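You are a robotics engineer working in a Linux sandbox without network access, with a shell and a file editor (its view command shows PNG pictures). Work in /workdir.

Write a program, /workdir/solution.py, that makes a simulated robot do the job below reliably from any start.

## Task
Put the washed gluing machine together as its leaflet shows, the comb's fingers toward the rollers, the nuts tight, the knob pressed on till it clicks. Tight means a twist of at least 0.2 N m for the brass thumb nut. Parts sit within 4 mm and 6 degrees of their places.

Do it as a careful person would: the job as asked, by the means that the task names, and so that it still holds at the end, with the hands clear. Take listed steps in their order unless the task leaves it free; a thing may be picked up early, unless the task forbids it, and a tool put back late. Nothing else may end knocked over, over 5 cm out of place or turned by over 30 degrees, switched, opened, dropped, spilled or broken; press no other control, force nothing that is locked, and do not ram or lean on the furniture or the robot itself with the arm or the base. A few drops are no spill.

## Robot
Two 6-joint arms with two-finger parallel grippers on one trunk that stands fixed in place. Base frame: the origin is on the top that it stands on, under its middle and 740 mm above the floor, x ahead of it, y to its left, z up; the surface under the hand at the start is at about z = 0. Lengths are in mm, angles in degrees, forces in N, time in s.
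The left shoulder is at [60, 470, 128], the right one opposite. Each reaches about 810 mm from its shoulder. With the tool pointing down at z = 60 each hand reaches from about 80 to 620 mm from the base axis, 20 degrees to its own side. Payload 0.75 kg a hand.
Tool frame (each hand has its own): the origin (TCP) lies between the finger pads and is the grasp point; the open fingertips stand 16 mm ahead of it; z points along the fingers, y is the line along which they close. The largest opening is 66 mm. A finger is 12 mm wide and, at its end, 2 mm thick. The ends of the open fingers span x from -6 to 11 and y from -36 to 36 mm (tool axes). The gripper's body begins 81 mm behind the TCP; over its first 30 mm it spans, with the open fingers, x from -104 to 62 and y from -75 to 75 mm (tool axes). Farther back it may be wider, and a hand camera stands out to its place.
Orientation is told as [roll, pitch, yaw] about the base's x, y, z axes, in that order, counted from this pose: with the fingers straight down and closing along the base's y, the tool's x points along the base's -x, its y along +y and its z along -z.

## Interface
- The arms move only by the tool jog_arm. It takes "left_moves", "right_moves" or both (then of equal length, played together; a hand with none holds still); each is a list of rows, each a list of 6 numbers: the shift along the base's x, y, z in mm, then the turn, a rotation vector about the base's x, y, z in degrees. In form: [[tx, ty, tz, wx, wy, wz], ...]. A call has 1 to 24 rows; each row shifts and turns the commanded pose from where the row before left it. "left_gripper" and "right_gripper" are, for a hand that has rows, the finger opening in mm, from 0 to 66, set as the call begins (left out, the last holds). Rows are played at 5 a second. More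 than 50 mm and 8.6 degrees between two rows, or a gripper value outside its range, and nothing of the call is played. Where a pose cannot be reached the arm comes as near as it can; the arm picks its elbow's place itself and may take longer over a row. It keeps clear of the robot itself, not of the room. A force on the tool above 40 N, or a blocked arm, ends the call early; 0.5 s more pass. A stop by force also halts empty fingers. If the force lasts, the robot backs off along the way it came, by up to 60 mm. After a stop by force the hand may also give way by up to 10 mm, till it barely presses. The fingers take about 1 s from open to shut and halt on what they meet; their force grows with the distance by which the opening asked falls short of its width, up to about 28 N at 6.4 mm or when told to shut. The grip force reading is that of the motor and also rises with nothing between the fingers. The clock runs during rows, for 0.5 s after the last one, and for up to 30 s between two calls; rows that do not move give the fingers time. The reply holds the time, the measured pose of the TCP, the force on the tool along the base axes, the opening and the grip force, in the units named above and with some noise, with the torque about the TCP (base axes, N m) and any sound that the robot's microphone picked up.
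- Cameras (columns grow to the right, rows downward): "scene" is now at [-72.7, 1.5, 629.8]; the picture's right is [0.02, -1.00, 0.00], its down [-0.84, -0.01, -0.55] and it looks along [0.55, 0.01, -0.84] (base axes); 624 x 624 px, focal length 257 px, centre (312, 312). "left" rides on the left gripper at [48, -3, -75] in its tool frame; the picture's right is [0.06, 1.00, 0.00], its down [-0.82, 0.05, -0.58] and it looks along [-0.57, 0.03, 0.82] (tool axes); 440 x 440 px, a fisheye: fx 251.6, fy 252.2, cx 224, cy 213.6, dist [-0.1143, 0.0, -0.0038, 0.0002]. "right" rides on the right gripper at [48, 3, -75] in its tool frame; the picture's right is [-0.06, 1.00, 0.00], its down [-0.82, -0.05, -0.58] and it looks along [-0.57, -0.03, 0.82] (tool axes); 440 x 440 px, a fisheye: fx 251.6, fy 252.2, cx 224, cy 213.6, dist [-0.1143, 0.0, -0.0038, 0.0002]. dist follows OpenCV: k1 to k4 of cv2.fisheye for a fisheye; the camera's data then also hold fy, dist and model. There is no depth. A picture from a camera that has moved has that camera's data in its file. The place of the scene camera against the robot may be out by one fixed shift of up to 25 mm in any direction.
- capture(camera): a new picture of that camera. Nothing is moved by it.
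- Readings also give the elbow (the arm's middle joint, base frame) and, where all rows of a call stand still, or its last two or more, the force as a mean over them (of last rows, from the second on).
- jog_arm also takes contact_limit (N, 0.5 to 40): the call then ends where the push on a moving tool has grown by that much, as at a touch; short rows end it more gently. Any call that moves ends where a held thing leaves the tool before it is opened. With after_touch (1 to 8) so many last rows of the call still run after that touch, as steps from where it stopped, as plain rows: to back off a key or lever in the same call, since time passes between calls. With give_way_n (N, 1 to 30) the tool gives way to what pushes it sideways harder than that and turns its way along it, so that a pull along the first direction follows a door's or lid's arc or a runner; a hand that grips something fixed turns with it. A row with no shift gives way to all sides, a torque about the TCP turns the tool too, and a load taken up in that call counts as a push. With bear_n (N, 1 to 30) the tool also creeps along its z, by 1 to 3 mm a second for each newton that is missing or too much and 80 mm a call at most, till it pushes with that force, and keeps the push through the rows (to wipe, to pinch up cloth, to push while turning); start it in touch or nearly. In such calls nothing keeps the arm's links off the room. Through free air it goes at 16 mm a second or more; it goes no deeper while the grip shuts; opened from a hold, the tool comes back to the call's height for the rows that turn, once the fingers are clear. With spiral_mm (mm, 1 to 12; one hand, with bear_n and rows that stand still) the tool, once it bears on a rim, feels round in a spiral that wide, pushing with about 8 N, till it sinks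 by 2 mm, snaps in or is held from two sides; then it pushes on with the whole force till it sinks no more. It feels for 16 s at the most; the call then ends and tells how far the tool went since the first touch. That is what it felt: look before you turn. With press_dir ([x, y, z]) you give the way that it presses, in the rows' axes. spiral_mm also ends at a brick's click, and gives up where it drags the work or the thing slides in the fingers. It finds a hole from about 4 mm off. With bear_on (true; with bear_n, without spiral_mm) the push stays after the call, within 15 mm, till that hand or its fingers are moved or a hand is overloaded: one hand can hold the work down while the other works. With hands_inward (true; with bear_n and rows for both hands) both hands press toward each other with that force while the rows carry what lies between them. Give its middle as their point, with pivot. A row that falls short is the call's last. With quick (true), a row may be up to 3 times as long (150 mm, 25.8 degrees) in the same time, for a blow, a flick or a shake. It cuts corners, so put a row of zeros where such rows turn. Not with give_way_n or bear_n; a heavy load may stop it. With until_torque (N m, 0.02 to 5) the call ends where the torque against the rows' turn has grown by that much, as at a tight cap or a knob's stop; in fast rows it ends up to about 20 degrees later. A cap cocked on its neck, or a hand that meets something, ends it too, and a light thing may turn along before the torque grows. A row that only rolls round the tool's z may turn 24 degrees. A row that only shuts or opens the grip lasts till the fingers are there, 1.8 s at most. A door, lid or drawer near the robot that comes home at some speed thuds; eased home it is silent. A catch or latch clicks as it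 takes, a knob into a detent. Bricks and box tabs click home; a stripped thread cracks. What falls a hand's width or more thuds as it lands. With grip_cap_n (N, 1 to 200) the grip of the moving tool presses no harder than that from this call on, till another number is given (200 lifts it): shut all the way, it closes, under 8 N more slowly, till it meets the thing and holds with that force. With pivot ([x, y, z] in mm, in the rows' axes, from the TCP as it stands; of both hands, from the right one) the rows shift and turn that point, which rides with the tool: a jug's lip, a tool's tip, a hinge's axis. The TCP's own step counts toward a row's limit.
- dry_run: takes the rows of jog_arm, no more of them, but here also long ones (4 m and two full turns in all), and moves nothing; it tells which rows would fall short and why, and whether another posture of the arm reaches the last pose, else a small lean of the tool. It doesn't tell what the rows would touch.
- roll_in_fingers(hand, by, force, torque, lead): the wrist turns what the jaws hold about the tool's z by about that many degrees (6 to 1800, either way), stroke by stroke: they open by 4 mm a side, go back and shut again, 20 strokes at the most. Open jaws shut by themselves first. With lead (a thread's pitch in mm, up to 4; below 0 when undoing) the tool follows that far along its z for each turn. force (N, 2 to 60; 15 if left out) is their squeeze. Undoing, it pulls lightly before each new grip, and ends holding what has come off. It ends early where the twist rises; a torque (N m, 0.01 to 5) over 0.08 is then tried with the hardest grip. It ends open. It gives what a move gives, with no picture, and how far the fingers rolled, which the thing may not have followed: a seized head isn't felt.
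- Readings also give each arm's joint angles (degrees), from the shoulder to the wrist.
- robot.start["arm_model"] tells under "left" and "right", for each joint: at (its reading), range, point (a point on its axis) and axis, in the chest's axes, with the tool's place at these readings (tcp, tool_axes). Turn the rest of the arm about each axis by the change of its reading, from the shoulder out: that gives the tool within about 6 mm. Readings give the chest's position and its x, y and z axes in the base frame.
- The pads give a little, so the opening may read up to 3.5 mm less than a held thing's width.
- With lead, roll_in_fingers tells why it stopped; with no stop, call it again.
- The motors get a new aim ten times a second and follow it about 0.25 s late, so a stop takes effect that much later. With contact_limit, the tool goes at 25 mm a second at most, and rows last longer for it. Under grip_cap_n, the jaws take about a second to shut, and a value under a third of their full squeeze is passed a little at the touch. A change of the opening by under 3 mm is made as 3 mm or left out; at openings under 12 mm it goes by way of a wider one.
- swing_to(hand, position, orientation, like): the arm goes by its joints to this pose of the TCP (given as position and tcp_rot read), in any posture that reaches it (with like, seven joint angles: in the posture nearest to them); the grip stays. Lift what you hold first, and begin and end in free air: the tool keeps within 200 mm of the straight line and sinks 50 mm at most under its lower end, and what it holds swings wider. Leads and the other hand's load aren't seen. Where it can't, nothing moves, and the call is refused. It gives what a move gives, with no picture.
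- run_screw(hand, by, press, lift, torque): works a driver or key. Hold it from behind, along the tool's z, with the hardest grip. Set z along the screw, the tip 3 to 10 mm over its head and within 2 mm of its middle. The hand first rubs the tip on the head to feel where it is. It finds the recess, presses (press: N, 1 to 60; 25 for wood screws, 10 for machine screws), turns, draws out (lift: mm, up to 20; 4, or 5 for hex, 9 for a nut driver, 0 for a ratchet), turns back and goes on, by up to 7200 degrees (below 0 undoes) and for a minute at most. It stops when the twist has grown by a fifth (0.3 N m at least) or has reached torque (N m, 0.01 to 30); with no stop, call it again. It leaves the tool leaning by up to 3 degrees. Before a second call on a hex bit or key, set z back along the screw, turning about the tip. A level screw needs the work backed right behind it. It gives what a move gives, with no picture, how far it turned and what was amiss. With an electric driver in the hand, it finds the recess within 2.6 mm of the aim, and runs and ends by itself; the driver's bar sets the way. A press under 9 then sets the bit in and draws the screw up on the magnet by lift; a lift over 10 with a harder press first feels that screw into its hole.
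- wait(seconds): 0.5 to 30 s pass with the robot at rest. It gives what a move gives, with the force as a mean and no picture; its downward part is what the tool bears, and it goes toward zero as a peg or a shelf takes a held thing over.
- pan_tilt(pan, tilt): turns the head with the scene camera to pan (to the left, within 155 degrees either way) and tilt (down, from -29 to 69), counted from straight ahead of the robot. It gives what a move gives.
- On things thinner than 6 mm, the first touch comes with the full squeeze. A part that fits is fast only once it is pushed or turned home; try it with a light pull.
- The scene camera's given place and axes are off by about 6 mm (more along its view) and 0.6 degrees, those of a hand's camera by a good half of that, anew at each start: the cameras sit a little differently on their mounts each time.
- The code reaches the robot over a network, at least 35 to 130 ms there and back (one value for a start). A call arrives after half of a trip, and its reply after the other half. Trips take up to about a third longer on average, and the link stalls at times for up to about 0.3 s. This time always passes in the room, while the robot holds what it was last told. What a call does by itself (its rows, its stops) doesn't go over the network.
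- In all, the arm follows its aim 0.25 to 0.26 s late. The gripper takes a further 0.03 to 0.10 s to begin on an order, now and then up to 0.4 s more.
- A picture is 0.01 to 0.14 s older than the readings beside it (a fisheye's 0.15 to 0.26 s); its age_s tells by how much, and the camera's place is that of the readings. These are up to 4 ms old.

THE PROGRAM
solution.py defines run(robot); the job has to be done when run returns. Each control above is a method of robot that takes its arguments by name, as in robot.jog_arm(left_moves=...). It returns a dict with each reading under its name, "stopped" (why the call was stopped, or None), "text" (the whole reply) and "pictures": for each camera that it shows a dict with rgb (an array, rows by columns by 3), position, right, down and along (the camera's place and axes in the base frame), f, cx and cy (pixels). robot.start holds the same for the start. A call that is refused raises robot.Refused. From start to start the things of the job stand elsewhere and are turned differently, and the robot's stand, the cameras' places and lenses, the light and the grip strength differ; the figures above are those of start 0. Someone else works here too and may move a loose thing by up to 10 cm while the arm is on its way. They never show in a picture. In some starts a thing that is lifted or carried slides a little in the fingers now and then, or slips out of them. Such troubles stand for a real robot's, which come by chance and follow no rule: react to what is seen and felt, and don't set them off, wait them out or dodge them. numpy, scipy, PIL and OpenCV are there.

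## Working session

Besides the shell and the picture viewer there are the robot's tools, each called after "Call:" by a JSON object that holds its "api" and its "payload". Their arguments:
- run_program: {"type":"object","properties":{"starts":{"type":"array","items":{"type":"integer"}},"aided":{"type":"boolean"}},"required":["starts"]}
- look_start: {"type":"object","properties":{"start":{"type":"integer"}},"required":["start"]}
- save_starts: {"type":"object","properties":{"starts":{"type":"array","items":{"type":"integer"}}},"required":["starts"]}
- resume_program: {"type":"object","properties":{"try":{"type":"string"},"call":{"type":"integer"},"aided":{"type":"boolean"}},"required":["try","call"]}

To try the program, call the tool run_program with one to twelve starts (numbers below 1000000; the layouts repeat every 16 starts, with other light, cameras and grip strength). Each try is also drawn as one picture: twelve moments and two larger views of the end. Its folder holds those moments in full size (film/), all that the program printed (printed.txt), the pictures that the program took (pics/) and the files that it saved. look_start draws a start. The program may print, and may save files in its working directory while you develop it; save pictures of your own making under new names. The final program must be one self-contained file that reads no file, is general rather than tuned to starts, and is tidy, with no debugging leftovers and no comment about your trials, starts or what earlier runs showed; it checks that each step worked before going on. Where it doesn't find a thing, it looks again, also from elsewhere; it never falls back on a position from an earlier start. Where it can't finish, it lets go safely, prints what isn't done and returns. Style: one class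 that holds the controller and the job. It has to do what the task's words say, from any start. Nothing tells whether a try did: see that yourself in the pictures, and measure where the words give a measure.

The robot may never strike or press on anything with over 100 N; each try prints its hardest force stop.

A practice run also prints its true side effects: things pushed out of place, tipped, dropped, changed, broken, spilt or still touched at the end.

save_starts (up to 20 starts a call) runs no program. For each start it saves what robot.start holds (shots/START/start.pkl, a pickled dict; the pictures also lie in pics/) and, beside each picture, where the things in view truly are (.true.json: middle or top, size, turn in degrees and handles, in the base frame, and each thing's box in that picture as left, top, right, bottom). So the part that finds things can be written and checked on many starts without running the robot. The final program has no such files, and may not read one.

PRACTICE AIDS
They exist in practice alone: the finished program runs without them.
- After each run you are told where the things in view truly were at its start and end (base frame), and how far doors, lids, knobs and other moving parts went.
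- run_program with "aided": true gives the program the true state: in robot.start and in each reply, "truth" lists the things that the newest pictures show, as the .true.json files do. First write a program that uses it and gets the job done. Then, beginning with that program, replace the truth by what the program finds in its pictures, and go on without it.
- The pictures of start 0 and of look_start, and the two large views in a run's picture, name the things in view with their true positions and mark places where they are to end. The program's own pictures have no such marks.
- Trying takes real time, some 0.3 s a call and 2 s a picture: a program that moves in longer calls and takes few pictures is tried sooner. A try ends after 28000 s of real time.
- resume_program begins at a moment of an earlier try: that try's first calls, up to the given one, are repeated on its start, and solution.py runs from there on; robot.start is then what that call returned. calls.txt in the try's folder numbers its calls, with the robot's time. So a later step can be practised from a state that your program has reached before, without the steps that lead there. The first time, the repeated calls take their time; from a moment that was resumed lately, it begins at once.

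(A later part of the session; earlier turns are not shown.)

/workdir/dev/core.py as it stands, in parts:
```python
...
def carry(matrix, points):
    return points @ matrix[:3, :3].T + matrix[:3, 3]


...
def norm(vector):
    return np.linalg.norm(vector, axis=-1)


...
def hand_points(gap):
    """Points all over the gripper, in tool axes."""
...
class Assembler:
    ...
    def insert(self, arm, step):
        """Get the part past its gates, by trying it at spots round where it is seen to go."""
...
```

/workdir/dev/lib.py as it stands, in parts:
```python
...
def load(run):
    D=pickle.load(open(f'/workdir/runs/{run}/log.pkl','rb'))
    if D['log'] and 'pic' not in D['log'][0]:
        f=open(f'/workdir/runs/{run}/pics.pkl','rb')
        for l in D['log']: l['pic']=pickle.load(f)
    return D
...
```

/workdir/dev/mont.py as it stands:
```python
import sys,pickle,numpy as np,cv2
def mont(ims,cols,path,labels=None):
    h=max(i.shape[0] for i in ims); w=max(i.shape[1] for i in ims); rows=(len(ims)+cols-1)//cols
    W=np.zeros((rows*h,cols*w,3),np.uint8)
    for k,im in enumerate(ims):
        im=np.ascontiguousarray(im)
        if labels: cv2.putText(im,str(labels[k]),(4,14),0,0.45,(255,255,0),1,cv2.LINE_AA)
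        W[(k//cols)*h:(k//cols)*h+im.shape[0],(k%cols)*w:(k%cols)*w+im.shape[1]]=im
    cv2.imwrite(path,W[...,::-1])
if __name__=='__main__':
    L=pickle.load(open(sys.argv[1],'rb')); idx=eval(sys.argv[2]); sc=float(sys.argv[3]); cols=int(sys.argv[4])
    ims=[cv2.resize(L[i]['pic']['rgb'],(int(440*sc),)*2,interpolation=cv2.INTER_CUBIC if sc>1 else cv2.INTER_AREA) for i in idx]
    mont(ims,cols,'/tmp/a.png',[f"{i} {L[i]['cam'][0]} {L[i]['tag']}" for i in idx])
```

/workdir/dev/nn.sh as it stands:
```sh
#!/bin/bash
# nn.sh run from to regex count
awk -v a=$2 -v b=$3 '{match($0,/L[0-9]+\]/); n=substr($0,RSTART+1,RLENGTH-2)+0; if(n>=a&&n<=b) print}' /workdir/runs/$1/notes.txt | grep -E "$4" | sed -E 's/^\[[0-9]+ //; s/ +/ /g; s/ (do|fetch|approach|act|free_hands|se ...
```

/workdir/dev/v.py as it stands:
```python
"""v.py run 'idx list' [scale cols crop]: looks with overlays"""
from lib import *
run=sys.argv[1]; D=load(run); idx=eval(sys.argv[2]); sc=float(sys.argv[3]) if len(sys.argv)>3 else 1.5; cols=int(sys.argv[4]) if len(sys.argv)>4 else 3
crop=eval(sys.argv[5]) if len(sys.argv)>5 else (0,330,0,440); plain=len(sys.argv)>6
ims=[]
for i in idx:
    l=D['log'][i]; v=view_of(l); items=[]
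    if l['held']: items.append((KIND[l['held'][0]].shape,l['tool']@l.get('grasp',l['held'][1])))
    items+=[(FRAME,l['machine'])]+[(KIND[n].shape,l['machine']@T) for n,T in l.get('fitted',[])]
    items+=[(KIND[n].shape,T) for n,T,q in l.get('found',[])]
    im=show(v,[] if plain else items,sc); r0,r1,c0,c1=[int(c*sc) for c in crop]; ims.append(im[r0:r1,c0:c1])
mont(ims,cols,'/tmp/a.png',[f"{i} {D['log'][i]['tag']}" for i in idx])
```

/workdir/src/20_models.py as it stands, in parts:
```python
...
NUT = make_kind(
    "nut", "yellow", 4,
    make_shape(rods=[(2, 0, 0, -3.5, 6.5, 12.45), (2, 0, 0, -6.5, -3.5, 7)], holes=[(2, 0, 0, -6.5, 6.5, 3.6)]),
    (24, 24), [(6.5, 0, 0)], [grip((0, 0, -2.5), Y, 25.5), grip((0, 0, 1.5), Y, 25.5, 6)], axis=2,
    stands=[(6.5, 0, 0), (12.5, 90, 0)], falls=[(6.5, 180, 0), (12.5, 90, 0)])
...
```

```bash
cd /workdir/dev; ./nn.sh 051_start23 100 125 "." 60 170
```

```text
804s L100] HUB 255 [(-1, 0.38)]
804s L100] PLAN nut right 175.42 False [ 118.41 -166.70 8.90] tool z [-0.18 0.67 -0.72] x [-0.18 0.70 0.69]
820s L101] scan [array([-0.55, -1.44, -2.96, 0.79, -0.19, 0.00])]
820s L101] refit 0.64 [-0.00 0.07 -0.26 -0.31 -0.23 0.00]
823s L101] TEXT [-0.89 2.50 0.55 5.09 2.34 -6.98] []
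827s L101] line_up 2 [ 0.23 -1.03 0.46] [ 0.16 -0.30 0.34]
827s L102] refit 0.58 [ 0.37 0.22 0.04 0.08 -0.22 0.05]
829s L102] miss [-1.58 -3.32 -0.21 0.73 -0.25 -0.79]
830s L102] gap 24.0 32.8
832s L103] hold 0.51 117 [-0.10 -0.16 -1.42 -0.29 -0.45 -0.29] frame 0.84 212
842s L104] hold 0.53 115 [ 1.41 0.21 -2.40 0.24 0.13 0.24] frame 0.00 0
846s L104] set [-0.50 1.85 0.65 0.53 0.16 0.22]
850s L105] PLAN nut left 39.19 False [ 99.08 111.63 14.38] tool z [ 0.50 -0.53 -0.68] x [-0.18 0.71 -0.68]
870s L106] scan [array([-1.47, 4.00, -0.08, 2.26, 1.25, 2.00]), array([ 81.68, -3.67, -6.55, -78.30, -43.66, 0.29]), array([ 40.37, -46.12, -7.02, 77.82, 43.44, 0.07])]
870s L106] refit 0.7 [-0.12 0.18 0.08 0.06 0.04 -0.14]
876s L106] line_up 1 [-0.07 -0.62 -0.56] [-0.33 0.01 -0.09]
876s L107] refit 0.7 [ 0.35 -0.56 -0.60 -0.14 -0.08 -0.96]
878s L107] miss [-0.83 0.63 -0.75 -0.79 0.31 -0.53]
879s L107] gap 24.9 33.2
882s L108] hold 0.72 71 [ 1.23 0.27 0.02 0.22 -5.11 0.22] frame 0.74 442
889s L109] hold 0.71 73 [-0.04 0.03 -0.15 0.11 0.15 0.14] frame 0.73 332
893s L109] STOP stopped in row 5 (left hand): the force on the tool passed its limit at 50 N (the readings
893s L109] SETBACK the left arm was halted: stopped in row 5 (left hand): the force on the tool passed its limit at 50 N (the readings are from after the stop); the comma
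894s L110] hold 0.68 73 [-0.46 0.11 0.73 -0.00 0.46 0.00] frame 0.73 224
902s L111] hold 0.78 73 [ 0.52 -0.05 -0.75 0.15 -0.66 0.17] frame 0.73 390
906s L111] TEXT [ 0.94 0.07 1.32 6.73 -1.30 -6.45] []
906s L111] set [-2.24 2.44 0.14 0.58 -0.11 -0.52]
907s L111] TEXT [ 0.59 0.04 1.28 7.80 -0.69 -7.49] []
908s L111] TEXT [ 0.53 -0.81 0.99 7.34 -0.63 -7.20] []
916s L113] PLAN nut left 39.46 False [ 92.72 116.76 14.07] tool z [ 0.51 -0.52 -0.68] x [-0.19 0.70 -0.69]
926s L114] scan [array([-1.22, 2.37, 1.11, 2.38, 1.37, 0.73])]
926s L114] refit 0.67 [ 0.74 -1.00 -0.57 0.10 0.06 -0.38]
933s L114] line_up 1 [-0.05 -0.19 -0.04] [-0.47 0.25 0.04]
933s L115] refit 0.7 [ 0.71 -0.55 -0.80 0.06 0.04 -1.39]
934s L115] miss [-1.08 -0.29 -0.66 -1.22 0.32 -0.53]
936s L115] gap 24.9 33.2
938s L116] hold 0.65 71 [ 0.23 0.37 -1.21 0.08 -0.93 0.08] frame 0.73 425
945s L117] hold 0.77 72 [-0.04 0.03 0.31 0.03 -4.64 0.02] frame 0.73 294
949s L117] STOP stopped in row 6 (left hand): the force on the tool passed its limit at 68 N (the readings
949s L117] SETBACK the left arm was halted: stopped in row 6 (left hand): the force on the tool passed its limit at 68 N (the readings are from after the stop); the comma
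950s L118] hold 0.71 73 [-0.95 0.10 1.51 -0.05 0.47 -0.06] frame 0.73 264
963s L119] hold 0.81 73 [ 0.54 -0.08 -0.76 0.07 -0.75 0.08] frame 0.74 371
967s L119] set [-0.26 -1.37 0.12 -0.41 0.24 -0.04]
977s L121] PLAN nut left 39.34 False [ 88.85 114.70 14.52] tool z [ 0.51 -0.53 -0.68] x [-0.18 0.70 -0.69]
988s L122] scan [array([-0.36, 2.08, 0.57, 0.23, 0.15, 1.66])]
988s L122] refit 0.66 [-0.04 0.13 0.07 0.33 0.20 0.20]
994s L122] line_up 1 [ 0.23 -0.28 0.04] [-0.63 -0.49 0.07]
994s L123] refit 0.67 [ 0.66 -1.39 -1.29 -0.68 -0.38 -2.58]
996s L123] miss [-0.82 0.68 -0.83 -1.49 1.88 -1.72]
997s L123] gap 24.9 33.2
1000s L124] hold 0.67 72 [ 0.19 0.26 -0.55 -0.03 -4.23 -0.03] frame 0.75 445
1007s L125] hold 0.66 73 [-0.58 0.09 0.84 0.28 0.02 0.33] frame 0.73 319
1011s L125] STOP stopped in row 6 (left hand): the force on the tool passed its limit at 44 N (the readings
1011s L125] SETBACK the left arm was halted: stopped in row 6 (left hand): the force on the tool passed its limit at 44 N (the readings are from after the stop); the comm
```

```bash
cd /workdir/dev; python v.py 051_start23 "[106,107,108,109,110,111]" 1.2 3 "(0,440,0,440)"; cat harness.py | head -120
```

```text
# ======================= dev harness =======================
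import pickle, time, os, sys, re
np.set_printoptions(precision=2,suppress=True,linewidth=170,floatmode='fixed')
cv2.setNumThreads(0)
def guarded(robot,body):
    import traceback
    a=Dev(robot)
    try: body(a)
    except Exception as e:
        a.say('EXC',repr(e)[:300],[f'{f.name}:{f.lineno}' for f in traceback.extract_tb(e.__traceback__)][2:])
    finally: a.save()
class Dev(Assembler):
    def __init__(s,robot):
        s.log=[]; s.tag=''; s.t0=time.process_time(); s.w0=time.time()
        class R:
            start=robot.start; n=0; Refused=robot.Refused
            def __getattr__(r,name):
                f=getattr(robot,name)
                def g(**kw):
                    out=f(**kw); r.n+=1
                    if name=='capture': s.last=out; s.pic=out['pictures'][kw['camera']]
                    return out
                return g
        r=R()
        if 'left_position' not in r.start or 'left' not in r.start.get('pictures',{}) or 'scene' not in r.start['pictures']:
            r.start=dict(robot.wait(seconds=0.5)); r.start['pictures']={h:robot.capture(camera=h)['pictures'][h] for h in ('left','right')}; r.n=3
        super().__init__(r)
    def say(s,*a): print(f'[{s.robot.n} {s.reading["time_s"]:.0f}s cpu{time.process_time()-s.t0:.0f}]',*a,flush=True)
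    def look(s,arm,*a,**k):
        v=super().look(arm,*a,**k)
        with open('pics.pkl','ab') as f: pickle.dump(s.pic,f)
        s.log.append(dict(pose=v.pose,free=np.packbits(v.free),hand=arm.hand,tool=v.tool,gap=s.gap(arm),motors=v.motors,machine=s.machine(),tag=s.tag,n=s.robot.n,
            things=[(t.kind.name,t.pose.copy()) for t in s.loose],fitted=[(t.kind.name,t.seat) for t in s.fitted],held=(arm.held.name,arm.grasp.copy()) if arm.held else None,fit=(v.fit.score,v.fit.length),truth=s.last.get('truth'),fallen=set(s.fallen)))
        if s.verbose: s.say('look',len(s.log)-1,arm.hand,'frame %.2f %d'%(v.fit.score,v.fit.length),'trim',arm.trim)
        return v
    verbose=False
    def scan(s,v,c,r,*a):
        F=super().scan(v,c,r,*a); s.log[-1].update(centre=c,radius=r,found=[(f.kind.name,f.pose.copy(),f.quality) for f in F]); return F
    def census(s): return ' '.join('%s%s(%.0f,%.0f,%.1f)'%(t.kind.name[:3],'v' if t.pose[2,2]<-.5 else '',*t.pose[:2,3],t.quality) for t in sorted(s.loose,key=lambda t:t.kind.name))
    def count(s): return ' '.join('%s:%d'%(k.name[:4],n) for k in KINDS for n in [sum(t.kind is k for t in s.loose)] if n!=k.count) or 'complete'
    def save(s): pickle.dump(dict(log=s.log,errors=s.errors,doubt=s.doubt,bare=np.packbits(s.bare),pale=np.packbits(s.pale),seen=np.packbits(s.seen),clutter=np.packbits(s.clutter),loose=[(t.kind.name,t.pose,t.quality,t.scale,t.shown) for t in s.loose],mounts=[getattr(a,'mount',None) for a in s.arms]),open('log.pkl','wb'))
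    quiet=False
    def note(s,*a):
        with open('notes.txt','a') as f: print(f'[{s.robot.n} {s.reading["time_s"]:.0f}s L{len(s.log)-1}]',*[round(float(x),2) if isinstance(x,(float,np.floating)) else x for x in a],file=f)
    STATE=('errors','doubt','loose','fitted','seen','bare','pale','clutter','arms','failures','tried','fallen','focus')
    def dump(s,path):
        class P(pickle.Pickler):
            def persistent_id(p,o): return o.name if any(o is k for k in KINDS) else next((i for i,t in enumerate(STEPS) if t is o),None)
        for t in s.loose: t.mask=None
        d={k:getattr(s,k) for k in s.STATE}; d['worker']=s.worker.hand if s.worker else None
        for k in ('seen','bare','pale','clutter'): d[k]=np.packbits(d[k])
        with open(path,'wb') as f: P(f).dump(d)
    def restore(s,path,arms=False):
        class U(pickle.Unpickler):
            def persistent_load(p,n): return STEPS[n] if isinstance(n,int) else next(k for k in KINDS if k.name==n)
        d=U(open(path,'rb')).load()
        for k in ('seen','bare','pale','clutter'): d[k]=np.unpackbits(d[k])[:MAP_SIZE[0]*MAP_SIZE[1]].reshape(MAP_SIZE)>0
        for new,old in zip(s.arms,d.pop('arms')):
            for k in (old.__dict__ if arms else ('mount','mat','given')): setattr(new,k,getattr(old,k))
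        s.tried=[]; s.__dict__.update(d); s.worker=next((a for a in s.arms if getattr(a,'hand',0)==d.get('worker')),None); s.walls=wall_distance(s.pale&~s.bare|~s.seen,s.bare,s.machine())
    def prepare(s):
        S=os.getcwd().split('start')[-1]; path=f'/workdir/cache/{S}.pkl'
        if os.path.exists(path): s.restore(path)
        else:
            s.get_bearings(); s.survey(); s.dump(path)
    def watch(s,arm,*a):
        v=super().watch(arm,*a); s.log[-1]['grasp']=arm.grasp; return v
    def where(s,e):
        import traceback
        return ' '.join(f'{f.name}:{f.lineno}' for f in traceback.extract_tb(e.__traceback__)[2:])
    def get_bearings(s):
        if s.walls is not None and s.loose: return
        S=os.getcwd().split('start')[-1]; path=f'/workdir/cache/{S}.pkl'
        if s.cached and os.path.exists(path): s.restore(path)
        else: super().get_bearings(); s.dump(path)
        s.say(s.count(),s.machine()[:2,3].round()); s.note('CENSUS',s.census())
    cached=False
    def do(s,k):
        s.tag=STEPS[k].kind.name; s.note('=====',k,s.tag)
        super().do(k); s.dump(f'ck{k+1}.pkl'); s.note('DONE',k+1,'call',s.robot.n,'wall',int(time.time()-s.w0))
    def persist(s,action,kind=None):
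        if getattr(action,'args',None) and action.args[0]<s.first: return True
        if getattr(action,'args',None) and action.args[0]>=s.last_step: return True
        return super().persist(action,kind)
    first=0; last_step=99
    drop_in=None
    def play(s,arm,aims,gap=None,*a,**k):
        """dev: let the part fall after so many rows of carrying"""
        if s.drop_in is None or not arm.held or gap is not None: return super().play(arm,aims,gap,*a,**k)
        if s.drop_in>=len(aims): s.drop_in-=len(aims); return super().play(arm,aims,gap,*a,**k)
        n,s.drop_in=s.drop_in,None
        super().play(arm,list(aims[:n+1]),None,*a,**k)
        kind,arm.held,s.focus=arm.held,None,s.carried(arm)[:3,3]
        super().play(arm,list(aims[n+1:n+3]) or [arm.aim],min(arm.width+20,66),halts=("",))
        s.fallen.add(kind.name); s.note('DROPPED',kind.name,s.focus)
        raise Setback(f"the {kind.name} was let fall")
```

View /tmp/a.png

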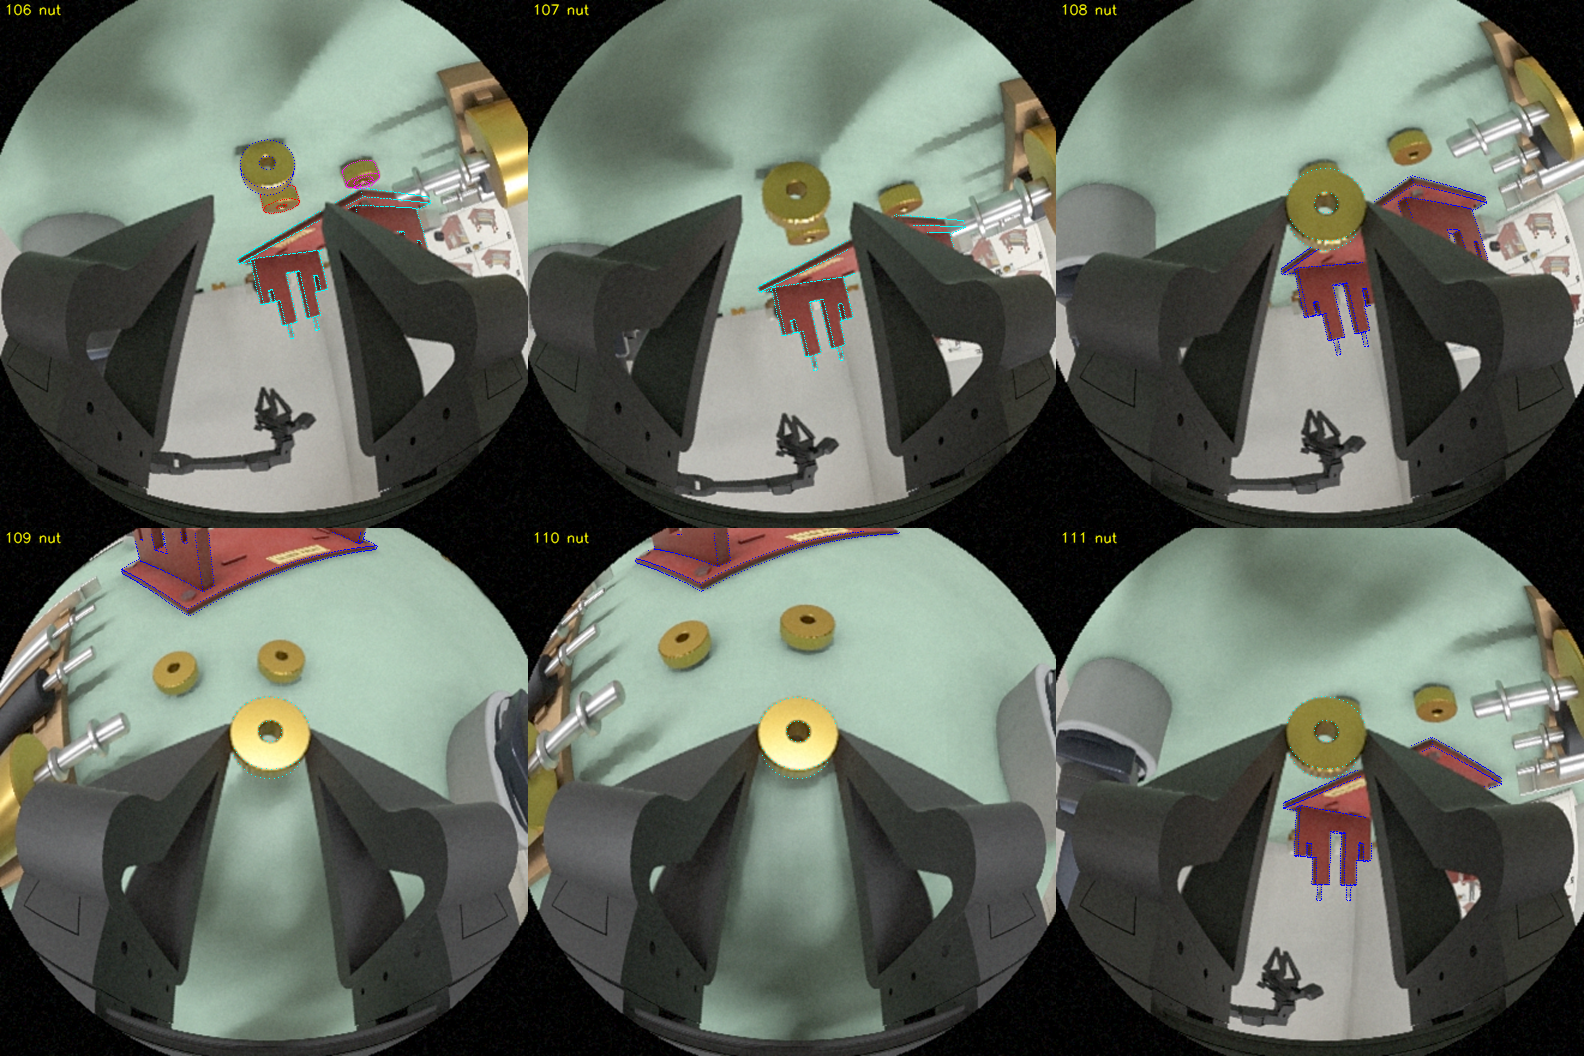

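```bash
cd /workdir/runs/051_start23; grep -n "STOP" notes.txt | cut -c1-60; ls; head -c 600 calls.txt; echo; sed -n 370,376p calls.txt | cut -c1-400; cat > /tmp/t.py <<'E'
import sys; sys.path.insert(0,'/workdir/dev')
from lib import *
D=load('051_start23')
for i in (109,110,117,118,125):
    l=D['log'][i]; T=l['tool']; print(i,T[:3,3],'z',T[:3,2],'x',T[:3,0],'y',T[:3,1],l['motors'], (T@l['grasp'])[:3,3],(T@l['grasp'])[:3,2])
    P=carry(T,hand_points(25)); print('  low',P[:,2].min(), 'nut low',carry(T@l['grasp'],NUT.cloud)[:,2].min(),'mast',norm(P[:,:2]).min(), P[norm(P[:,:2]).argmin()])
E
cd /workdir/dev; python /tmp/t.py; cat lib.py | head -60
```

```text
180:[370 893s L109] STOP stopped in row 5 (left hand): the f
197:[397 949s L117] STOP stopped in row 6 (left hand): the f
211:[424 1011s L125] STOP stopped in row 6 (left hand): the 
229:[451 1069s L133] STOP stopped in row 5 (left hand): the 
246:[478 1128s L141] STOP stopped in row 6 (left hand): the 
263:[505 1179s L149] STOP stopped in row 4 (left hand): the 
calls.txt
film
film.png
log.pkl
notes.txt
pics
pics.pkl
printed.txt
solution.py
1 3.7 s jog_arm
2 6.5 s jog_arm
3 6.6 s capture
4 11.3 s jog_arm
5 11.4 s capture
6 16.4 s jog_arm
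7 16.5 s capture
8 20.6 s jog_arm
9 20.6 s capture
10 24.6 s jog_arm
11 29.0 s jog_arm
12 29.0 s capture
13 33.9 s jog_arm
14 33.9 s capture
15 39.0 s jog_arm
16 39.1 s capture
17 44.0 s jog_arm
18 44.1 s capture
19 48.4 s jog_arm
20 48.4 s capture
21 54.8 s jog_arm
22 54.8 s capture
23 61.9 s jog_arm
24 62.0 s capture
25 70.7 s jog_arm
26 70.8 s capture
27 79.4 s jog_arm
28 79.5 s capture
29 89.3 s jog_arm
30 89.4 s capture
31 98.7 s jog_arm
32 98.8 s capture
33 108.4 s jog_arm
34 108.5 s captur
370 893.2 s jog_arm
371 894.5 s jog_arm
372 894.5 s capture
373 900.3 s jog_arm
374 902.3 s jog_arm
375 902.4 s capture
376 904.4 s jog_arm
109 [ 88.95 122.11  55.74] z [ 0.54 -0.52 -0.66] x [ 0.47 -0.47  0.75] y [-0.70 -0.72 -0.01] [-109.61   14.41  127.71   80.87   39.60   58.04] [ 98.54 112.42  49.92] [ 0.01 -0.03  1.00]
  low 40.71271396229483 nut low 43.200342958924125 mast 94.19460846820527 [  8.18  93.84 123.60]
110 [ 89.61 121.76  24.74] z [ 0.52 -0.55 -0.66] x [ 0.45 -0.47  0.76] y [-0.72 -0.69  0.00] [-109.07   20.05  130.35   93.09   37.35   44.61] [ 98.92 111.37  18.26] [ 0.00 -0.01  1.00]
  low 8.239498551129014 nut low 11.692519743436879 mast 97.88056674905867 [ 7.88 97.56 93.03]
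117 [ 89.87 120.74  54.78] z [ 0.49 -0.52 -0.70] x [ 0.49 -0.50  0.71] y [-0.72 -0.69  0.01] [-107.12   12.67  127.99   79.01   34.86   62.33] [ 97.95 111.63  48.35] [ 0.07 -0.06  1.00]
  low 42.994235375966 nut low 41.24486980501061 mast 94.36999468194742 [ 11.87  93.62 126.25]
118 [ 89.05 119.27  24.64] z [ 0.54 -0.56 -0.63] x [ 0.43 -0.46  0.78] y [-0.72 -0.69 -0.01] [-110.03   21.32  130.20   95.18   39.65   41.98] [ 97.93 109.32  17.76] [-0.02  0.01  1.00]
  low 2.9160015497842906 nut low 11.120575594504839 mast 96.5312487038954 [ 5.30 96.39 90.90]
125 [ 89.29 121.79  54.06] z [ 0.51 -0.54 -0.67] x [ 0.47 -0.48  0.74] y [-0.72 -0.69  0.01] [-108.51   13.46  129.06   83.49   36.72   57.25] [ 97.89 112.18  46.62] [ 0.02 -0.02  1.00]
  low 40.198416032367774 nut low 39.97469777158735 mast 97.28546578887179 [  8.71  96.89 123.46]
"""dev: load the sources as one module namespace"""
import glob, sys, pickle, types
def source(): return ''.join(open(f).read() for f in sorted(glob.glob('/workdir/src/[0-9]*.py')))
open('/workdir/dev/core.py','w').write(source())
sys.path.insert(0,'/workdir/dev')
from core import *
from mont import mont
np.set_printoptions(precision=2,suppress=True,linewidth=170,floatmode='fixed')
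def show(view,items=(),sc=2,gamma=0.75,mask=None,others=()):
    rgb=view.rgb.copy()
    if mask is not None: rgb[~mask]=rgb[~mask]*0.6+np.array([0,0,70])
    im=cv2.resize((255*(rgb/255.)**gamma).clip(0,255).astype(np.uint8),None,fx=sc,fy=sc,interpolation=cv2.INTER_CUBIC)
    items=list(items)
    for k,(sh,T) in enumerate(items):
        P,_=in_sight(view,sh,T,items[:k]+items[k+1:]+list(others))
        for u,v in ((project(view,P)+.5)*sc-.5).round().astype(int):
            if 0<=v<im.shape[0]-1 and 0<=u<im.shape[1]-1: im[v:v+1+(sc>2.4),u:u+1+(sc>2.4)]=[(0,255,255),(0,0,255),(255,0,255),(255,0,0)][k%4]
    return im
def read_pose(r,h): 
    return pose(*r[h+'_position'],*r[h+'_tcp_rot'])@DOWN
def load(run):
    D=pickle.load(open(f'/workdir/runs/{run}/log.pkl','rb'))
    if D['log'] and 'pic' not in D['log'][0]:
        f=open(f'/workdir/runs/{run}/pics.pkl','rb')
        for l in D['log']: l['pic']=pickle.load(f)
    return D
def view_of(l):
    v=make_view(l['pic']); v.pose=l['pose']; v.free=np.unpackbits(l['free'])[:v.free.size].reshape(v.free.shape)>0; v.tool=l['tool']; v.machine=l['machine']; paint(v); return v
PAL=np.array([(0,0,160),(0,200,255),(0,130,0),(255,220,0),(170,110,50),(255,0,0),(0,0,0),(100,100,130),(240,240,240)],np.uint8)
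KIND={k.name:k for k in KINDS}
```

```bash
cd /workdir; cat src/10_geometry.py
```

```text
"""Put the gluing machine together with two soft arms and their cameras.

Lengths are in mm and angles in degrees.  Poses are 4 x 4 matrices; "world" is the robot's base
frame, "machine" has its origin on the table under the middle slots, x to the rear, y to the left.
"""
import contextlib
import functools
import itertools
import math
from types import SimpleNamespace as Record

import cv2
import numpy as np
from scipy.spatial.transform import Rotation

AXES = np.eye(3)
Setback = RuntimeError  # a step did not go as planned and has to be taken up again


# ---------------------------------------------------------------------------------- poses

def rigid(rotation, at=(0, 0, 0)):
    matrix = np.eye(4)
    matrix[:3, :3], matrix[:3, 3] = rotation, at
    return matrix


def spin(axis, angle):
    """Rotation matrix about the x (0), y (1) or z (2) axis."""
    c, s = math.cos(math.radians(angle)), math.sin(math.radians(angle))
    return np.array((((1, 0, 0), (0, c, -s), (0, s, c)), ((c, 0, s), (0, 1, 0), (-s, 0, c)),
                     ((c, -s, 0), (s, c, 0), (0, 0, 1)))[axis])


def pose(x=0, y=0, z=0, roll=0, pitch=0, yaw=0):
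    return rigid(spin(2, yaw) @ spin(1, pitch) @ spin(0, roll), (x, y, z))


def inverse(matrix):
    return rigid(matrix[:3, :3].T, -matrix[:3, 3] @ matrix[:3, :3])


def carry(matrix, points):
    return points @ matrix[:3, :3].T + matrix[:3, 3]


def twist(step):
    """The pose made of a shift and a rotation vector."""
    return rigid(Rotation.from_rotvec(step[3:], degrees=True).as_matrix(), step[:3])


def between(first, second):
    """Shift and rotation vector, in the outer axes, that lead from one pose to another."""
    turn = Rotation.from_matrix(second[:3, :3] @ first[:3, :3].T).as_rotvec(degrees=True)
    return np.r_[second[:3, 3] - first[:3, 3], turn]


def moved(matrix, step):
    """The pose shifted, and turned about its own origin, in the outer axes."""
    return rigid(twist(step)[:3, :3] @ matrix[:3, :3], matrix[:3, 3] + step[:3])


def lifted(matrix, height):
    return rigid(matrix[:3, :3], matrix[:3, 3] + (0, 0, height))


def norm(vector):
    return np.linalg.norm(vector, axis=-1)


def unit(vector):
    return vector / norm(vector)[..., None]


def spread(sigmas, rotation=AXES):
    """Covariance of a small pose change whose deviations are given along the rotation's axes."""
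    both = np.kron(np.eye(2), rotation)
    return both @ np.diag(np.square(sigmas)) @ both.T


# ---------------------------------------------------------------------------------- the arms

SHOULDERS = {"left": np.array((60., 470, 128)), "right": np.array((60., -470, 128))}
UPPER_ARM, FOREARM, HAND = 305.94, 300.0, 199.8
UPPER_CORNERS = np.array(((-22, 40, 0), (-22, -40, 0)))  # of the housing at the upper arm's bend
JOINT_RANGE = np.array(((-135, -62, 14, -100, 14, -168), (135, 78, 150, 100, 121, 168)))
AIM_RANGE = JOINT_RANGE + np.array(((-5,), (5,)))
BENDING = np.array((0, -0.5, 1, 0, -0.5, 0))  # bends the elbow and keeps the direction of arm and hand
FRICTION = np.array((0.28, 0.55, 0.42, 0.12, 0.15, 0.28))  # how far each joint trails its aim
SOFTNESS = np.array((0.72, 0.22, 0.22, 0.75, 0.5, 0.6))  # and how far it gives, per N m
TIP = np.array((3.9, 0, 15.2))  # middle of the fingertips, tool axes
DOWN = pose(pitch=180)


def limbs(hand, q):
    """Elbow, wrist and tool pose at these joint angles."""
    upper = spin(2, q[0]) @ spin(1, q[1])
    fore = upper @ spin(1, q[2])
    elbow = SHOULDERS[hand] + UPPER_ARM * upper[:, 2]
    wrist = elbow + FOREARM * fore[:, 2]
    rotation = fore @ spin(2, q[3]) @ spin(1, q[4]) @ spin(2, q[5])
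    return elbow, wrist, rigid(rotation, wrist + HAND * rotation[:, 2])


def forward(hand, q):
    return limbs(hand, q)[2]


def joints(hand, tool):
    """Elbow-up joint angles for a tool pose; out of reach, those of the stretched arm."""
    x, y, z = tool[:3, 3] - HAND * tool[:3, 2] - SHOULDERS[hand]
    cosine = (x * x + y * y + z * z - UPPER_ARM ** 2 - FOREARM ** 2) / (2 * UPPER_ARM * FOREARM)
    bend = math.acos(min(max(cosine, -1), 1))
    lean = math.atan2(math.hypot(x, y), z) - math.atan2(
        FOREARM * math.sin(bend), UPPER_ARM + FOREARM * math.cos(bend))
    arm = np.degrees((math.atan2(y, x), lean, bend))
    m = (spin(2, arm[0]) @ spin(1, arm[1] + arm[2])).T @ tool[:3, :3]
    return np.r_[arm, np.degrees((math.atan2(m[1, 2], m[0, 2]), math.acos(min(m[2, 2], 1)),
                                  math.atan2(m[2, 1], -m[2, 0])))]


def in_rows(hand, start, end):
    """Joint angles on the way to the end, in steps that are short enough for a row."""
    step = between(forward(hand, start), forward(hand, end))
    turn = norm(step[3:]) / (8.2 if norm(step[:3]) > 1e-6 else 23)
    return np.linspace(start, end, int(max(norm(step[:3]) / 46, turn)) + 2)[1:]


def giving(hand, q, point, force):
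    """How far beyond these joint angles the aims must lie for a point of the tool to push with a force."""
    levers = [carry(forward(hand, q + step), point) - carry(forward(hand, q), point) for step in 0.01 * np.eye(6)]
    return SOFTNESS * (np.array(levers) @ force) / math.radians(0.01) / 1000


def in_range(q):
    return bool(np.all((q > JOINT_RANGE[0]) & (q < JOINT_RANGE[1])))


def confined(q, limits):
    """Joint angles brought within limits; an arm that is stretched too far keeps its direction."""
    return np.clip(q + max(limits[0, 2] - q[2], 0) * BENDING, *limits)


def flexed(q, errors):
    """True joint angles from the motors' readings: offsets plus give under the hand's weight."""
    a, b, c, d = np.radians((q[1], q[1] + q[2], q[3], q[4]))
    weight = (0, math.sin(a) + math.sin(b), math.sin(b), -math.sin(b) * math.sin(c) * math.sin(d),
              math.sin(b) * math.cos(c) * math.cos(d) + math.cos(b) * math.sin(d), 0)
    return q + errors[:6] + errors[6:12] * weight


def finger_section(z, gap):
    """Corners of one finger's cross-section at this z of the tool."""
    back = TIP[2] - z
    near = np.interp(back, (0, 59, 67), (8.7, 20.5, 31.5))
    inner, outer = gap / 2 + 0.1 * back, gap / 2 + min(2.1 + 0.44 * back, 28)
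    far = max(-1 - 0.366 * back, -28)
    return np.array(((far, inner, z), (near, inner, z), (near, outer, z), (far, outer, z)))


def grid(*spans, step):
    """Points on the surface of a box."""
    ticks = [np.linspace(a, b, int((b - a) / step) + 2) for a, b in spans]
    points = np.stack(np.meshgrid(*ticks), -1).reshape(-1, len(spans))
    return points[(np.abs(points[..., None] - np.array(spans)) < 1e-6).any((1, 2))]


HAND_BODY = np.vstack([grid(*box, step=7) for box in (
    ((-24, 26), (-76, 76), (-116, -74)), ((-105, -56), (-23, 23), (-138, -96)),
    ((33, 63), (-14, 14), (-98, -66)))] + [grid((-40, 40), (-35, 35), (-235, -116), step=14)])


@functools.lru_cache(None)
def hand_points(gap):
    """Points all over the gripper, in tool axes."""
    points = [HAND_BODY]
    for z in np.r_[TIP[2] + 0.5, 13:-12:-4, -12:-82:-7]:
        (x0, y0, _), _, (x1, y1, _), _ = finger_section(z, gap)
        ring = grid((x0, x1), (y0, y1), step=3.5 if z > -12 else 6)
        points += [np.c_[ring * (1, side), np.full(len(ring), z)] for side in (1, -1)]
    return np.vstack(points)


# ---------------------------------------------------------------------------------- shapes

def across(axis):
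    return [a for a in range(3) if a != axis]


def circle(rod, level, count):
    """Points and tangents on a rod's rim; a rod is (axis, a, b, low, high, radius)."""
    axis, a, b, _, _, radius = rod
    u, v = AXES[across(axis)]
    turn = (np.arange(count)[:, None] + 0.5) * 2 * np.pi / count
    return ((a + radius * np.cos(turn)) * u + (b + radius * np.sin(turn)) * v + level * AXES[axis],
            np.cos(turn) * v - np.sin(turn) * u)


def line(start, end, step):
    count = max(round(norm(end - start) / step), 1)
    return (start + np.outer((np.arange(count) + 0.5) / count, end - start),
            np.tile(unit(end - start), (count, 1)))


def inside(shape, points):
    def within(rod):
        axis, a, b, low, high, radius = rod
        return ((norm(points[:, across(axis)] - (a, b)) < radius)
                & (points[:, axis] > low) & (points[:, axis] < high))

    solid = ((points[:, None] > shape.boxes[..., 0])
             & (points[:, None] < shape.boxes[..., 1])).all(2).any(1)
    for rod in shape.rods:
        solid |= within(rod)
    for rod in shape.holes:
        solid &= ~within(rod)
    return solid


def make_shape(boxes=(), rods=(), holes=(), lines=(), step=1.5):
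    """A solid of boxes and rods less bored holes, with its sharp edges and its convex pieces."""
    def ordered(rod):
        return (*rod[:3], *sorted(rod[3:5]), rod[5])

    def chunks(low, high):
        ticks = np.linspace(low, high, int((high - low) / 45) + 2)
        return list(zip(ticks, ticks[1:]))

    shape = Record(boxes=np.sort(np.reshape(boxes, (-1, 3, 2)).astype(float)), step=step, pieces=[],
                   rods=[ordered(rod) for rod in rods], holes=[ordered(rod) for rod in holes])
    edges = [line(np.array(a, float), np.array(b, float), step) for a, b in lines]
    for box in shape.boxes:
        corners = np.array(list(itertools.product(*box)))
        edges += [line(a, b, step) for a, b in itertools.combinations(corners, 2)
                  if np.count_nonzero(a != b) == 1]
        shape.pieces += [np.array(list(itertools.product(*spans)))
                         for spans in itertools.product(*(chunks(*span) for span in box))]
    for rod in shape.rods + shape.holes:
        edges += [circle(rod, end, max(round(6.3 * rod[5] / step), 8)) for end in rod[3:5]]
    for rod in shape.rods:
        shape.pieces += [np.vstack([circle(rod, end, 16)[0] for end in ends])
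                         for ends in chunks(*rod[3:5])]
    points, tangents = map(np.vstack, zip(*edges))
    u = unit(np.cross(tangents, (0.53, 0.31, 0.79)))
    v = np.cross(tangents, u)
    filled = sum(inside(shape, points + 0.25 * (math.cos(t) * u + math.sin(t) * v)).astype(int)
                 for t in np.arange(16) * np.pi / 8)
    sharp = (filled % 16 > 0) & (np.abs(filled - 8) > 1)
    shape.points, shape.tangents = points[sharp], tangents[sharp]
    return shape


def outline(shape, eye):
    """Edge points and tangents of a shape, with the rods' contours as seen from the eye."""
    edges = [(shape.points, shape.tangents)]
    for axis, a, b, low, high, radius in shape.rods:
        u, v = AXES[across(axis)]
        da, db = eye @ u - a, eye @ v - b
        for side in (1, -1):
            turn = math.atan2(db, da) + side * math.acos(min(radius / math.hypot(da, db), 1))
            foot = (a + radius * math.cos(turn)) * u + (b + radius * math.sin(turn)) * v
            edges.append(line(foot + low * AXES[axis], foot + high * AXES[axis], shape.step))
    return map(np.vstack, zip(*edges))


def hidden(shape, eye, points, shrink=0.15):
    """Which points the shape hides from the eye."""
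    ray = points - eye
    ray[np.abs(ray) < 1e-9] = 1e-9
    mask = np.zeros(len(points), bool)
    for box in shape.boxes:
        near, far = (box[:, 0] + shrink - eye) / ray, (box[:, 1] - shrink - eye) / ray
        enter, leave = np.minimum(near, far).max(1), np.maximum(near, far).min(1)
        mask |= (enter < leave) & (enter < 1) & (leave > 0)
    for axis, a, b, low, high, radius in shape.rods:
        flat, offset = ray[:, across(axis)], eye[across(axis)] - (a, b)
        square, mixed = (flat * flat).sum(1), flat @ offset
        root = np.sqrt(np.maximum(mixed ** 2 - square * (offset @ offset - (radius - shrink) ** 2), 0))
        near, far = (np.array([[low + shrink], [high - shrink]]) - eye[axis]) / ray[:, axis]
        enter = np.maximum((-mixed - root) / square, np.minimum(near, far))
        leave = np.minimum((root - mixed) / square, np.maximum(near, far))
        mask |= (enter < leave) & (enter < 1) & (leave > 0)
    return mask
```

```bash
cd /workdir/dev; ./nn.sh 051_start236 95 115 "." 30 170; echo ...; ./nn.sh 051_start236 183 197 "." 30 170; echo; echo 28; ./nn.sh 051_start28 62 84 "." 50 170
```

```text
847s L95] RESULT True
847s L95] ===== 3
847s L95] PLAN nut right 24.28 False [ 326.95 -359.08 6.52] tool z [-0.68 0.18 -0.71] x [-0.68 0.18 0.71]
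859s L96] scan [array([ 0.13, -0.74, -0.77, 0.14, -0.44, 0.00])]
859s L96] refit 0.78 [-0.07 0.04 -0.25 0.18 -0.32 0.01]
866s L96] line_up 2 [-0.03 -0.02 -1.48] [-0.51 0.51 -0.27]
866s L97] refit 0.8 [ 0.22 0.29 0.19 0.14 -0.21 0.01]
868s L97] miss [ 0.85 -0.94 -0.12 -0.27 -0.05 -0.31]
869s L97] gap 24.8 32.9
871s L98] hold 0.81 71 [ 0.34 0.03 -1.30 -0.09 -1.55 -0.09] frame 0.72 227
882s L99] hold 0.64 70 [ 0.33 -0.46 0.60 -0.01 3.55 -0.02] frame 0.66 352
886s L99] set [ 1.67 1.18 -0.16 0.32 -0.48 -0.17]
890s L100] FLIPPED [np.float64(-0.012607176598371152)]
898s L101] HUB 155 [(0, 0.61)]
903s L102] HUB 155 [(0, 0.16)]
913s L103] HUB 155 [(0, 0.35)]
921s L104] HUB 255 [(0, 0.55)]
921s L104] SETBACK no nut is seen within reach
957s L105] SETBACK no nut is seen within reach
997s L107] SETBACK no nut is seen within reach
...
1627s L185] PLAN nut right 46.37 False [ 100.20 -117.34 12.50] tool z [ 0.53 0.50 -0.68] x [0.71 0.19 0.68]
1638s L186] scan [array([ 0.04, 0.16, 0.13, -0.28, 0.51, 1.15])]
1638s L186] refit 0.71 [-0.02 -0.01 0.01 -0.21 0.36 -0.09]
1646s L186] line_up 2 [ 0.52 1.04 -0.58] [0.01 0.04 0.23]
1646s L187] refit 0.61 [ 0.22 0.12 -0.33 -0.14 0.25 -0.83]
1648s L187] miss [-1.49 1.34 0.77 0.29 -0.02 -0.41]
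1649s L187] gap 24.8 32.7
1651s L188] hold 0.73 73 [ 0.22 -0.18 -0.57 -0.32 0.78 0.32] frame 0.72 850
1663s L189] hold 0.68 74 [ 0.21 0.28 -0.53 0.21 1.23 -0.23] frame 0.50 186
1666s L189] set [-2.33 6.06 12.83 1.81 0.26 -0.40]
1670s L190] SETBACK no nut is seen within reach
1691s L191] PLAN nut left 178.38 False [317.15 81.74 24.49] tool z [-0.20 -0.46 -0.87] x [-0.71 -0.54 0.45]
1704s L192] scan [array([ 4.23, 1.30, -6.01, 60.17, -151.09, 23.83])]
1704s L192] PLAN nut left 2.4 True [321.38 83.04 18.48] tool z [ 0.00 -0.15 -0.99] x [ 0.00 0.99 -0.15]
1715s L193] scan [array([ 1.01, -3.71, -11.93, 11.95, 3.70, -0.50])]
1715s L193] refit 0.59 [ 0.01 -0.25 -0.41 0.04 0.06 0.01]
1727s L193] line_up 4 [-0.04 0.31 0.70] [-0.22 -0.20 0.40]
1727s L194] refit 0.44 [-0.89 0.69 -1.25 0.42 0.02 -0.40]
1730s L194] miss [-1.26 1.31 0.28 -0.03 -0.38 0.30]
1731s L194] gap 24.4 32.9
1734s L195] hold 0.70 70 [ 4.13 0.68 -1.71 0.67 -0.61 0.00] frame 0.77 242
1734s L195] HELD 195
1736s L196] hold 0.73 71 [-0.01 0.00 -0.01 0.30 -0.15 0.00] frame 0.85 247
1740s L196] set [ 0.21 0.85 -0.27 -0.01 -0.14 0.16]
1744s L197] RESULT True

28
546s L62] HUB 255 [(-1, 0.45)]
546s L62] PLAN nut right 175.64 False [ 227.62 -309.34 9.38] tool z [ 0.57 -0.38 -0.73] x [ 0.66 -0.32 0.68]
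555s L63] scan [array([-0.13, 2.34, -2.06, 2.66, -3.81, -0.00])]
555s L63] refit 0.64 [-0.18 0.09 0.48 0.13 -0.05 0.00]
561s L63] line_up 1 [-0.46 -0.09 -0.46] [-0.14 -0.20 -0.04]
561s L64] refit 0.54 [ 0.40 -1.32 -0.40 0.04 0.44 0.04]
562s L64] miss [ 0.12 -1.86 0.37 0.28 0.12 0.05]
563s L64] gap 24.3 29.9
566s L65] hold 0.64 120 [ 0.53 -0.25 -2.89 -0.08 -2.04 -0.08] frame 0.00 0
571s L66] hold 0.59 117 [ 0.28 0.09 -0.82 -0.30 1.19 -0.33] frame 0.73 376
575s L66] set [0.24 0.56 1.41 0.08 0.15 0.24]
579s L67] PLAN nut right 1.1 False [ 229.52 -228.46 14.11] tool z [ 0.01 -0.01 -1.00] x [-0.49 0.87 -0.01]
599s L68] scan [array([-0.94, 2.97, 0.67, -0.20, -0.11, -0.01])]
599s L68] refit 0.62 [-0.11 0.18 0.68 -0.11 -0.06 0.05]
606s L68] line_up 2 [ 0.23 -0.58 0.49] [-0.03 -0.06 0.25]
606s L69] refit 0.6 [ 0.44 0.02 -1.40 -0.18 -0.10 -0.25]
609s L69] miss [ 0.57 -0.73 0.54 0.10 0.09 -0.09]
610s L69] gap 24.3 30.0
612s L70] hold 0.78 69 [-1.40 -0.10 0.97 -0.00 0.63 -0.17] frame 0.75 295
625s L71] hold 0.82 70 [-0.10 -0.03 0.15 0.00 0.01 0.01] frame 0.79 131
629s L71] set [-0.99 -1.19 -0.59 -0.15 0.27 0.71]
634s L72] PLAN nut right 43.25 False [ 168.98 -332.22 14.27] tool z [-0.62 0.33 -0.71] x [-0.63 0.33 0.70]
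648s L73] scan [array([-0.16, 0.16, -0.92, -0.00, -0.01, 0.09])]
648s L73] refit 0.62 [ 0.27 -0.09 0.57 -0.07 -0.14 0.21]
654s L73] line_up 1 [ 0.15 -0.27 0.27] [ 0.40 -0.08 0.42]
654s L74] refit 0.6 [ 0.22 0.23 0.74 0.45 0.84 -0.65]
655s L74] miss [ 0.47 -0.71 0.38 0.36 -0.98 0.00]
656s L74] gap 24.3 30.2
658s L75] hold 0.78 77 [-0.36 0.08 -0.13 -0.25 1.38 0.25] frame 0.73 249
671s L76] hold 0.73 78 [-0.22 0.13 0.24 -0.19 -0.16 0.20] frame 0.63 158
675s L76] STOP stopped in row 10 (right hand): the held thing left the tool; the commanded pose is now th
675s L76] SETBACK the nut slipped out of the right hand
692s L77] SETBACK no nut is seen within reach
704s L78] SETBACK no nut is seen within reach
730s L81] SETBACK no nut is seen within reach
```

```bash
cd /workdir/dev; cat t_plan7.py; ./nn.sh 051_start203 73 121 "PLAN|SETBACK|gap|miss" 50 150
```

```text
from lib import *
exec(open('/workdir/dev/harness.py').read())
def load_state(run,ck):
    a=Dev.__new__(Dev); a.arms=[Record(hand=h,span=slice(3+18*k,21+18*k)) for k,h in enumerate(('right','left'))]; a.restore(f'/workdir/runs/{run}/ck{ck}.pkl'); a.note=lambda *x:None; return a
def plan(a,p,step):
    kind=step.kind; base=[x for x in a.loose if x.kind is not kind]; keep=a.loose; a.loose=base+[p]; out=[]; t0=time.time()
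    heights = (np.array((step.gate + 10, step.hover)) - step.room) * step.back[2]
    goal = make_site(kind, lifted(a.machine() @ step.seat, step.room), 5, a.terrain(), step.lean, heights, step.room - step.drop)
    try:
        p,pl=a.choose(kind,goal); out='%s %.0f %s tilt%.0f cr%.0f'%(pl.hand[0],pl.cost,pl.end is goal,math.degrees(math.acos(-pl.pick[2,2])),crowding(pl.hand,joints(pl.hand,pl.pick),hand_points(pl.hold.width+pl.spare),a.terrain().errors[pl.hand]))
    except Setback: out='NONE'
    a.loose=keep
    return out+' %.0fs'%(time.time()-t0)
if __name__=='__main__':
    for run,ck,xy in (('044_start200',1,(202,-403)),('044_start203',8,(146,-344)),('044_start206',12,(149,-357)),('045_start212',8,(118,-324)),('045_start213',8,(152,-366))):
        a=load_state(run,ck); p=min(a.loose,key=lambda p:norm(p.pose[:2,3]-xy))
        print(run,p.kind.name,p.pose[:3,3],[plan(a,p,STEPS[k]) for k in ((0,9) if p.kind is BEARING else (13,16))])
    for run in ('044_start200','044_start206','045_start208'):
        a=load_state(run,12)
        for ang in (0,60):
            print(run,ang,[(r,plan(a,Record(kind=NUT,pose=pose(*(SHOULDERS['right']+spin(2,ang)@X*r)[:2],6.5),quality=1.5,shown=1,scale=1),STEPS[16])) for r in (116,122,128,136)],flush=True)
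605s L73] PLAN nut right 35.96 False [145.89 -2.21 14.20] tool z [-0.62 0.33 -0.71] x [ 0.63 -0.33 -0.70]
625s L75] miss [-1.05 -3.05 -0.86 0.03 0.60 0.64]
626s L75] gap 24.3 26.4
648s L78] PLAN nut left 1.75 True [154.62 0.84 6.50] tool z [ 0.00 0.00 -1.00] x [-0.26 0.97 0.00]
678s L80] miss [-2.37 -1.29 0.15 -0.00 0.07 -0.45]
679s L80] gap 24.3 25.7
683s L81] SETBACK the nut slipped out of the left hand set_down:1702 travel:1438 follow:1318 play:2212 play:1291
690s L82] PLAN nut left 175.97 False [125.93 -4.77 9.23] tool z [-0.55 0.05 -0.83] x [-0.83 -0.03 0.55]
700s L83] PLAN nut left 17.86 False [126.38 -5.29 3.25] tool z [-0.07 0.03 -1.00] x [-0.96 0.26 0.08]
718s L85] miss [ 0.29 -0.15 -2.11 -1.51 0.67 -0.54]
719s L85] gap 24.7 26.0
735s L88] PLAN nut left 1.77 True [154.22 3.64 6.04] tool z [ 0.00 0.01 -1.00] x [0.26 0.97 0.01]
740s L89] PLAN nut right 175.8 False [155.12 4.01 8.92] tool z [-0.18 0.68 -0.71] x [ 0.18 -0.69 -0.70]
768s L91] miss [ 0.06 0.64 -0.32 0.21 0.06 -0.08]
769s L91] gap 0.0 20.1
769s L91] SETBACK the fingers did not close on the nut
784s L92] PLAN nut right 176.09 False [151.19 13.01 5.96] tool z [-0.19 0.68 -0.71] x [-0.18 0.69 0.71]
809s L94] miss [ 0.58 -2.24 1.74 0.04 -0.32 0.01]
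810s L94] gap 0.0 20.4
810s L94] SETBACK the fingers did not close on the nut
824s L95] PLAN nut right 176.73 False [147.25 26.74 6.14] tool z [-0.18 0.68 -0.71] x [ 0.18 -0.68 -0.71]
848s L97] miss [ 0.43 -1.55 -0.44 -0.04 -0.35 0.31]
849s L97] gap 0.0 20.3
849s L97] SETBACK the fingers did not close on the nut
864s L98] PLAN nut right 176.13 False [147.16 37.99 6.12] tool z [-0.19 0.68 -0.71] x [-0.18 0.68 0.71]
889s L100] miss [-1.50 0.62 -0.01 0.10 -0.08 0.02]
891s L100] gap 0.0 20.5
891s L100] SETBACK the fingers did not close on the nut
905s L101] PLAN nut right 177.72 False [144.61 49.03 5.97] tool z [-0.19 0.68 -0.71] x [ 0.18 -0.69 -0.71]
935s L103] miss [ 1.05 -0.69 0.19 0.19 0.11 0.01]
936s L103] gap 0.0 20.1
936s L103] SETBACK the fingers did not close on the nut
950s L104] PLAN nut left 177.37 False [144.13 60.97 6.01] tool z [-0.00 0.59 -0.81] x [0.00 0.81 0.59]
976s L106] miss [-0.12 -1.47 3.50 0.07 -0.47 0.68]
977s L106] gap 24.3 26.4
998s L109] PLAN nut left 42.73 False [ 96.67 -121.91 13.10] tool z [-0.41 -0.65 -0.64] x [ 0.36 0.53 -0.77]
1030s L112] miss [ 0.91 -0.75 -1.11 0.89 0.37 0.44]
1032s L112] gap 24.3 26.3
1050s L115] PLAN nut left 1.95 True [129.31 -60.45 3.46] tool z [ 0.06 0.00 -1.00] x [0.96 0.26 0.06]
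1079s L118] miss [-2.09 1.13 1.11 -0.90 -0.74 0.12]
1081s L118] gap 24.3 26.0
1096s L121] PLAN nut right 20.21 False [ 296.44 -450.03 6.32] tool z [-0.50 -0.50 -0.71] x [-0.50 -0.50 0.71]
```

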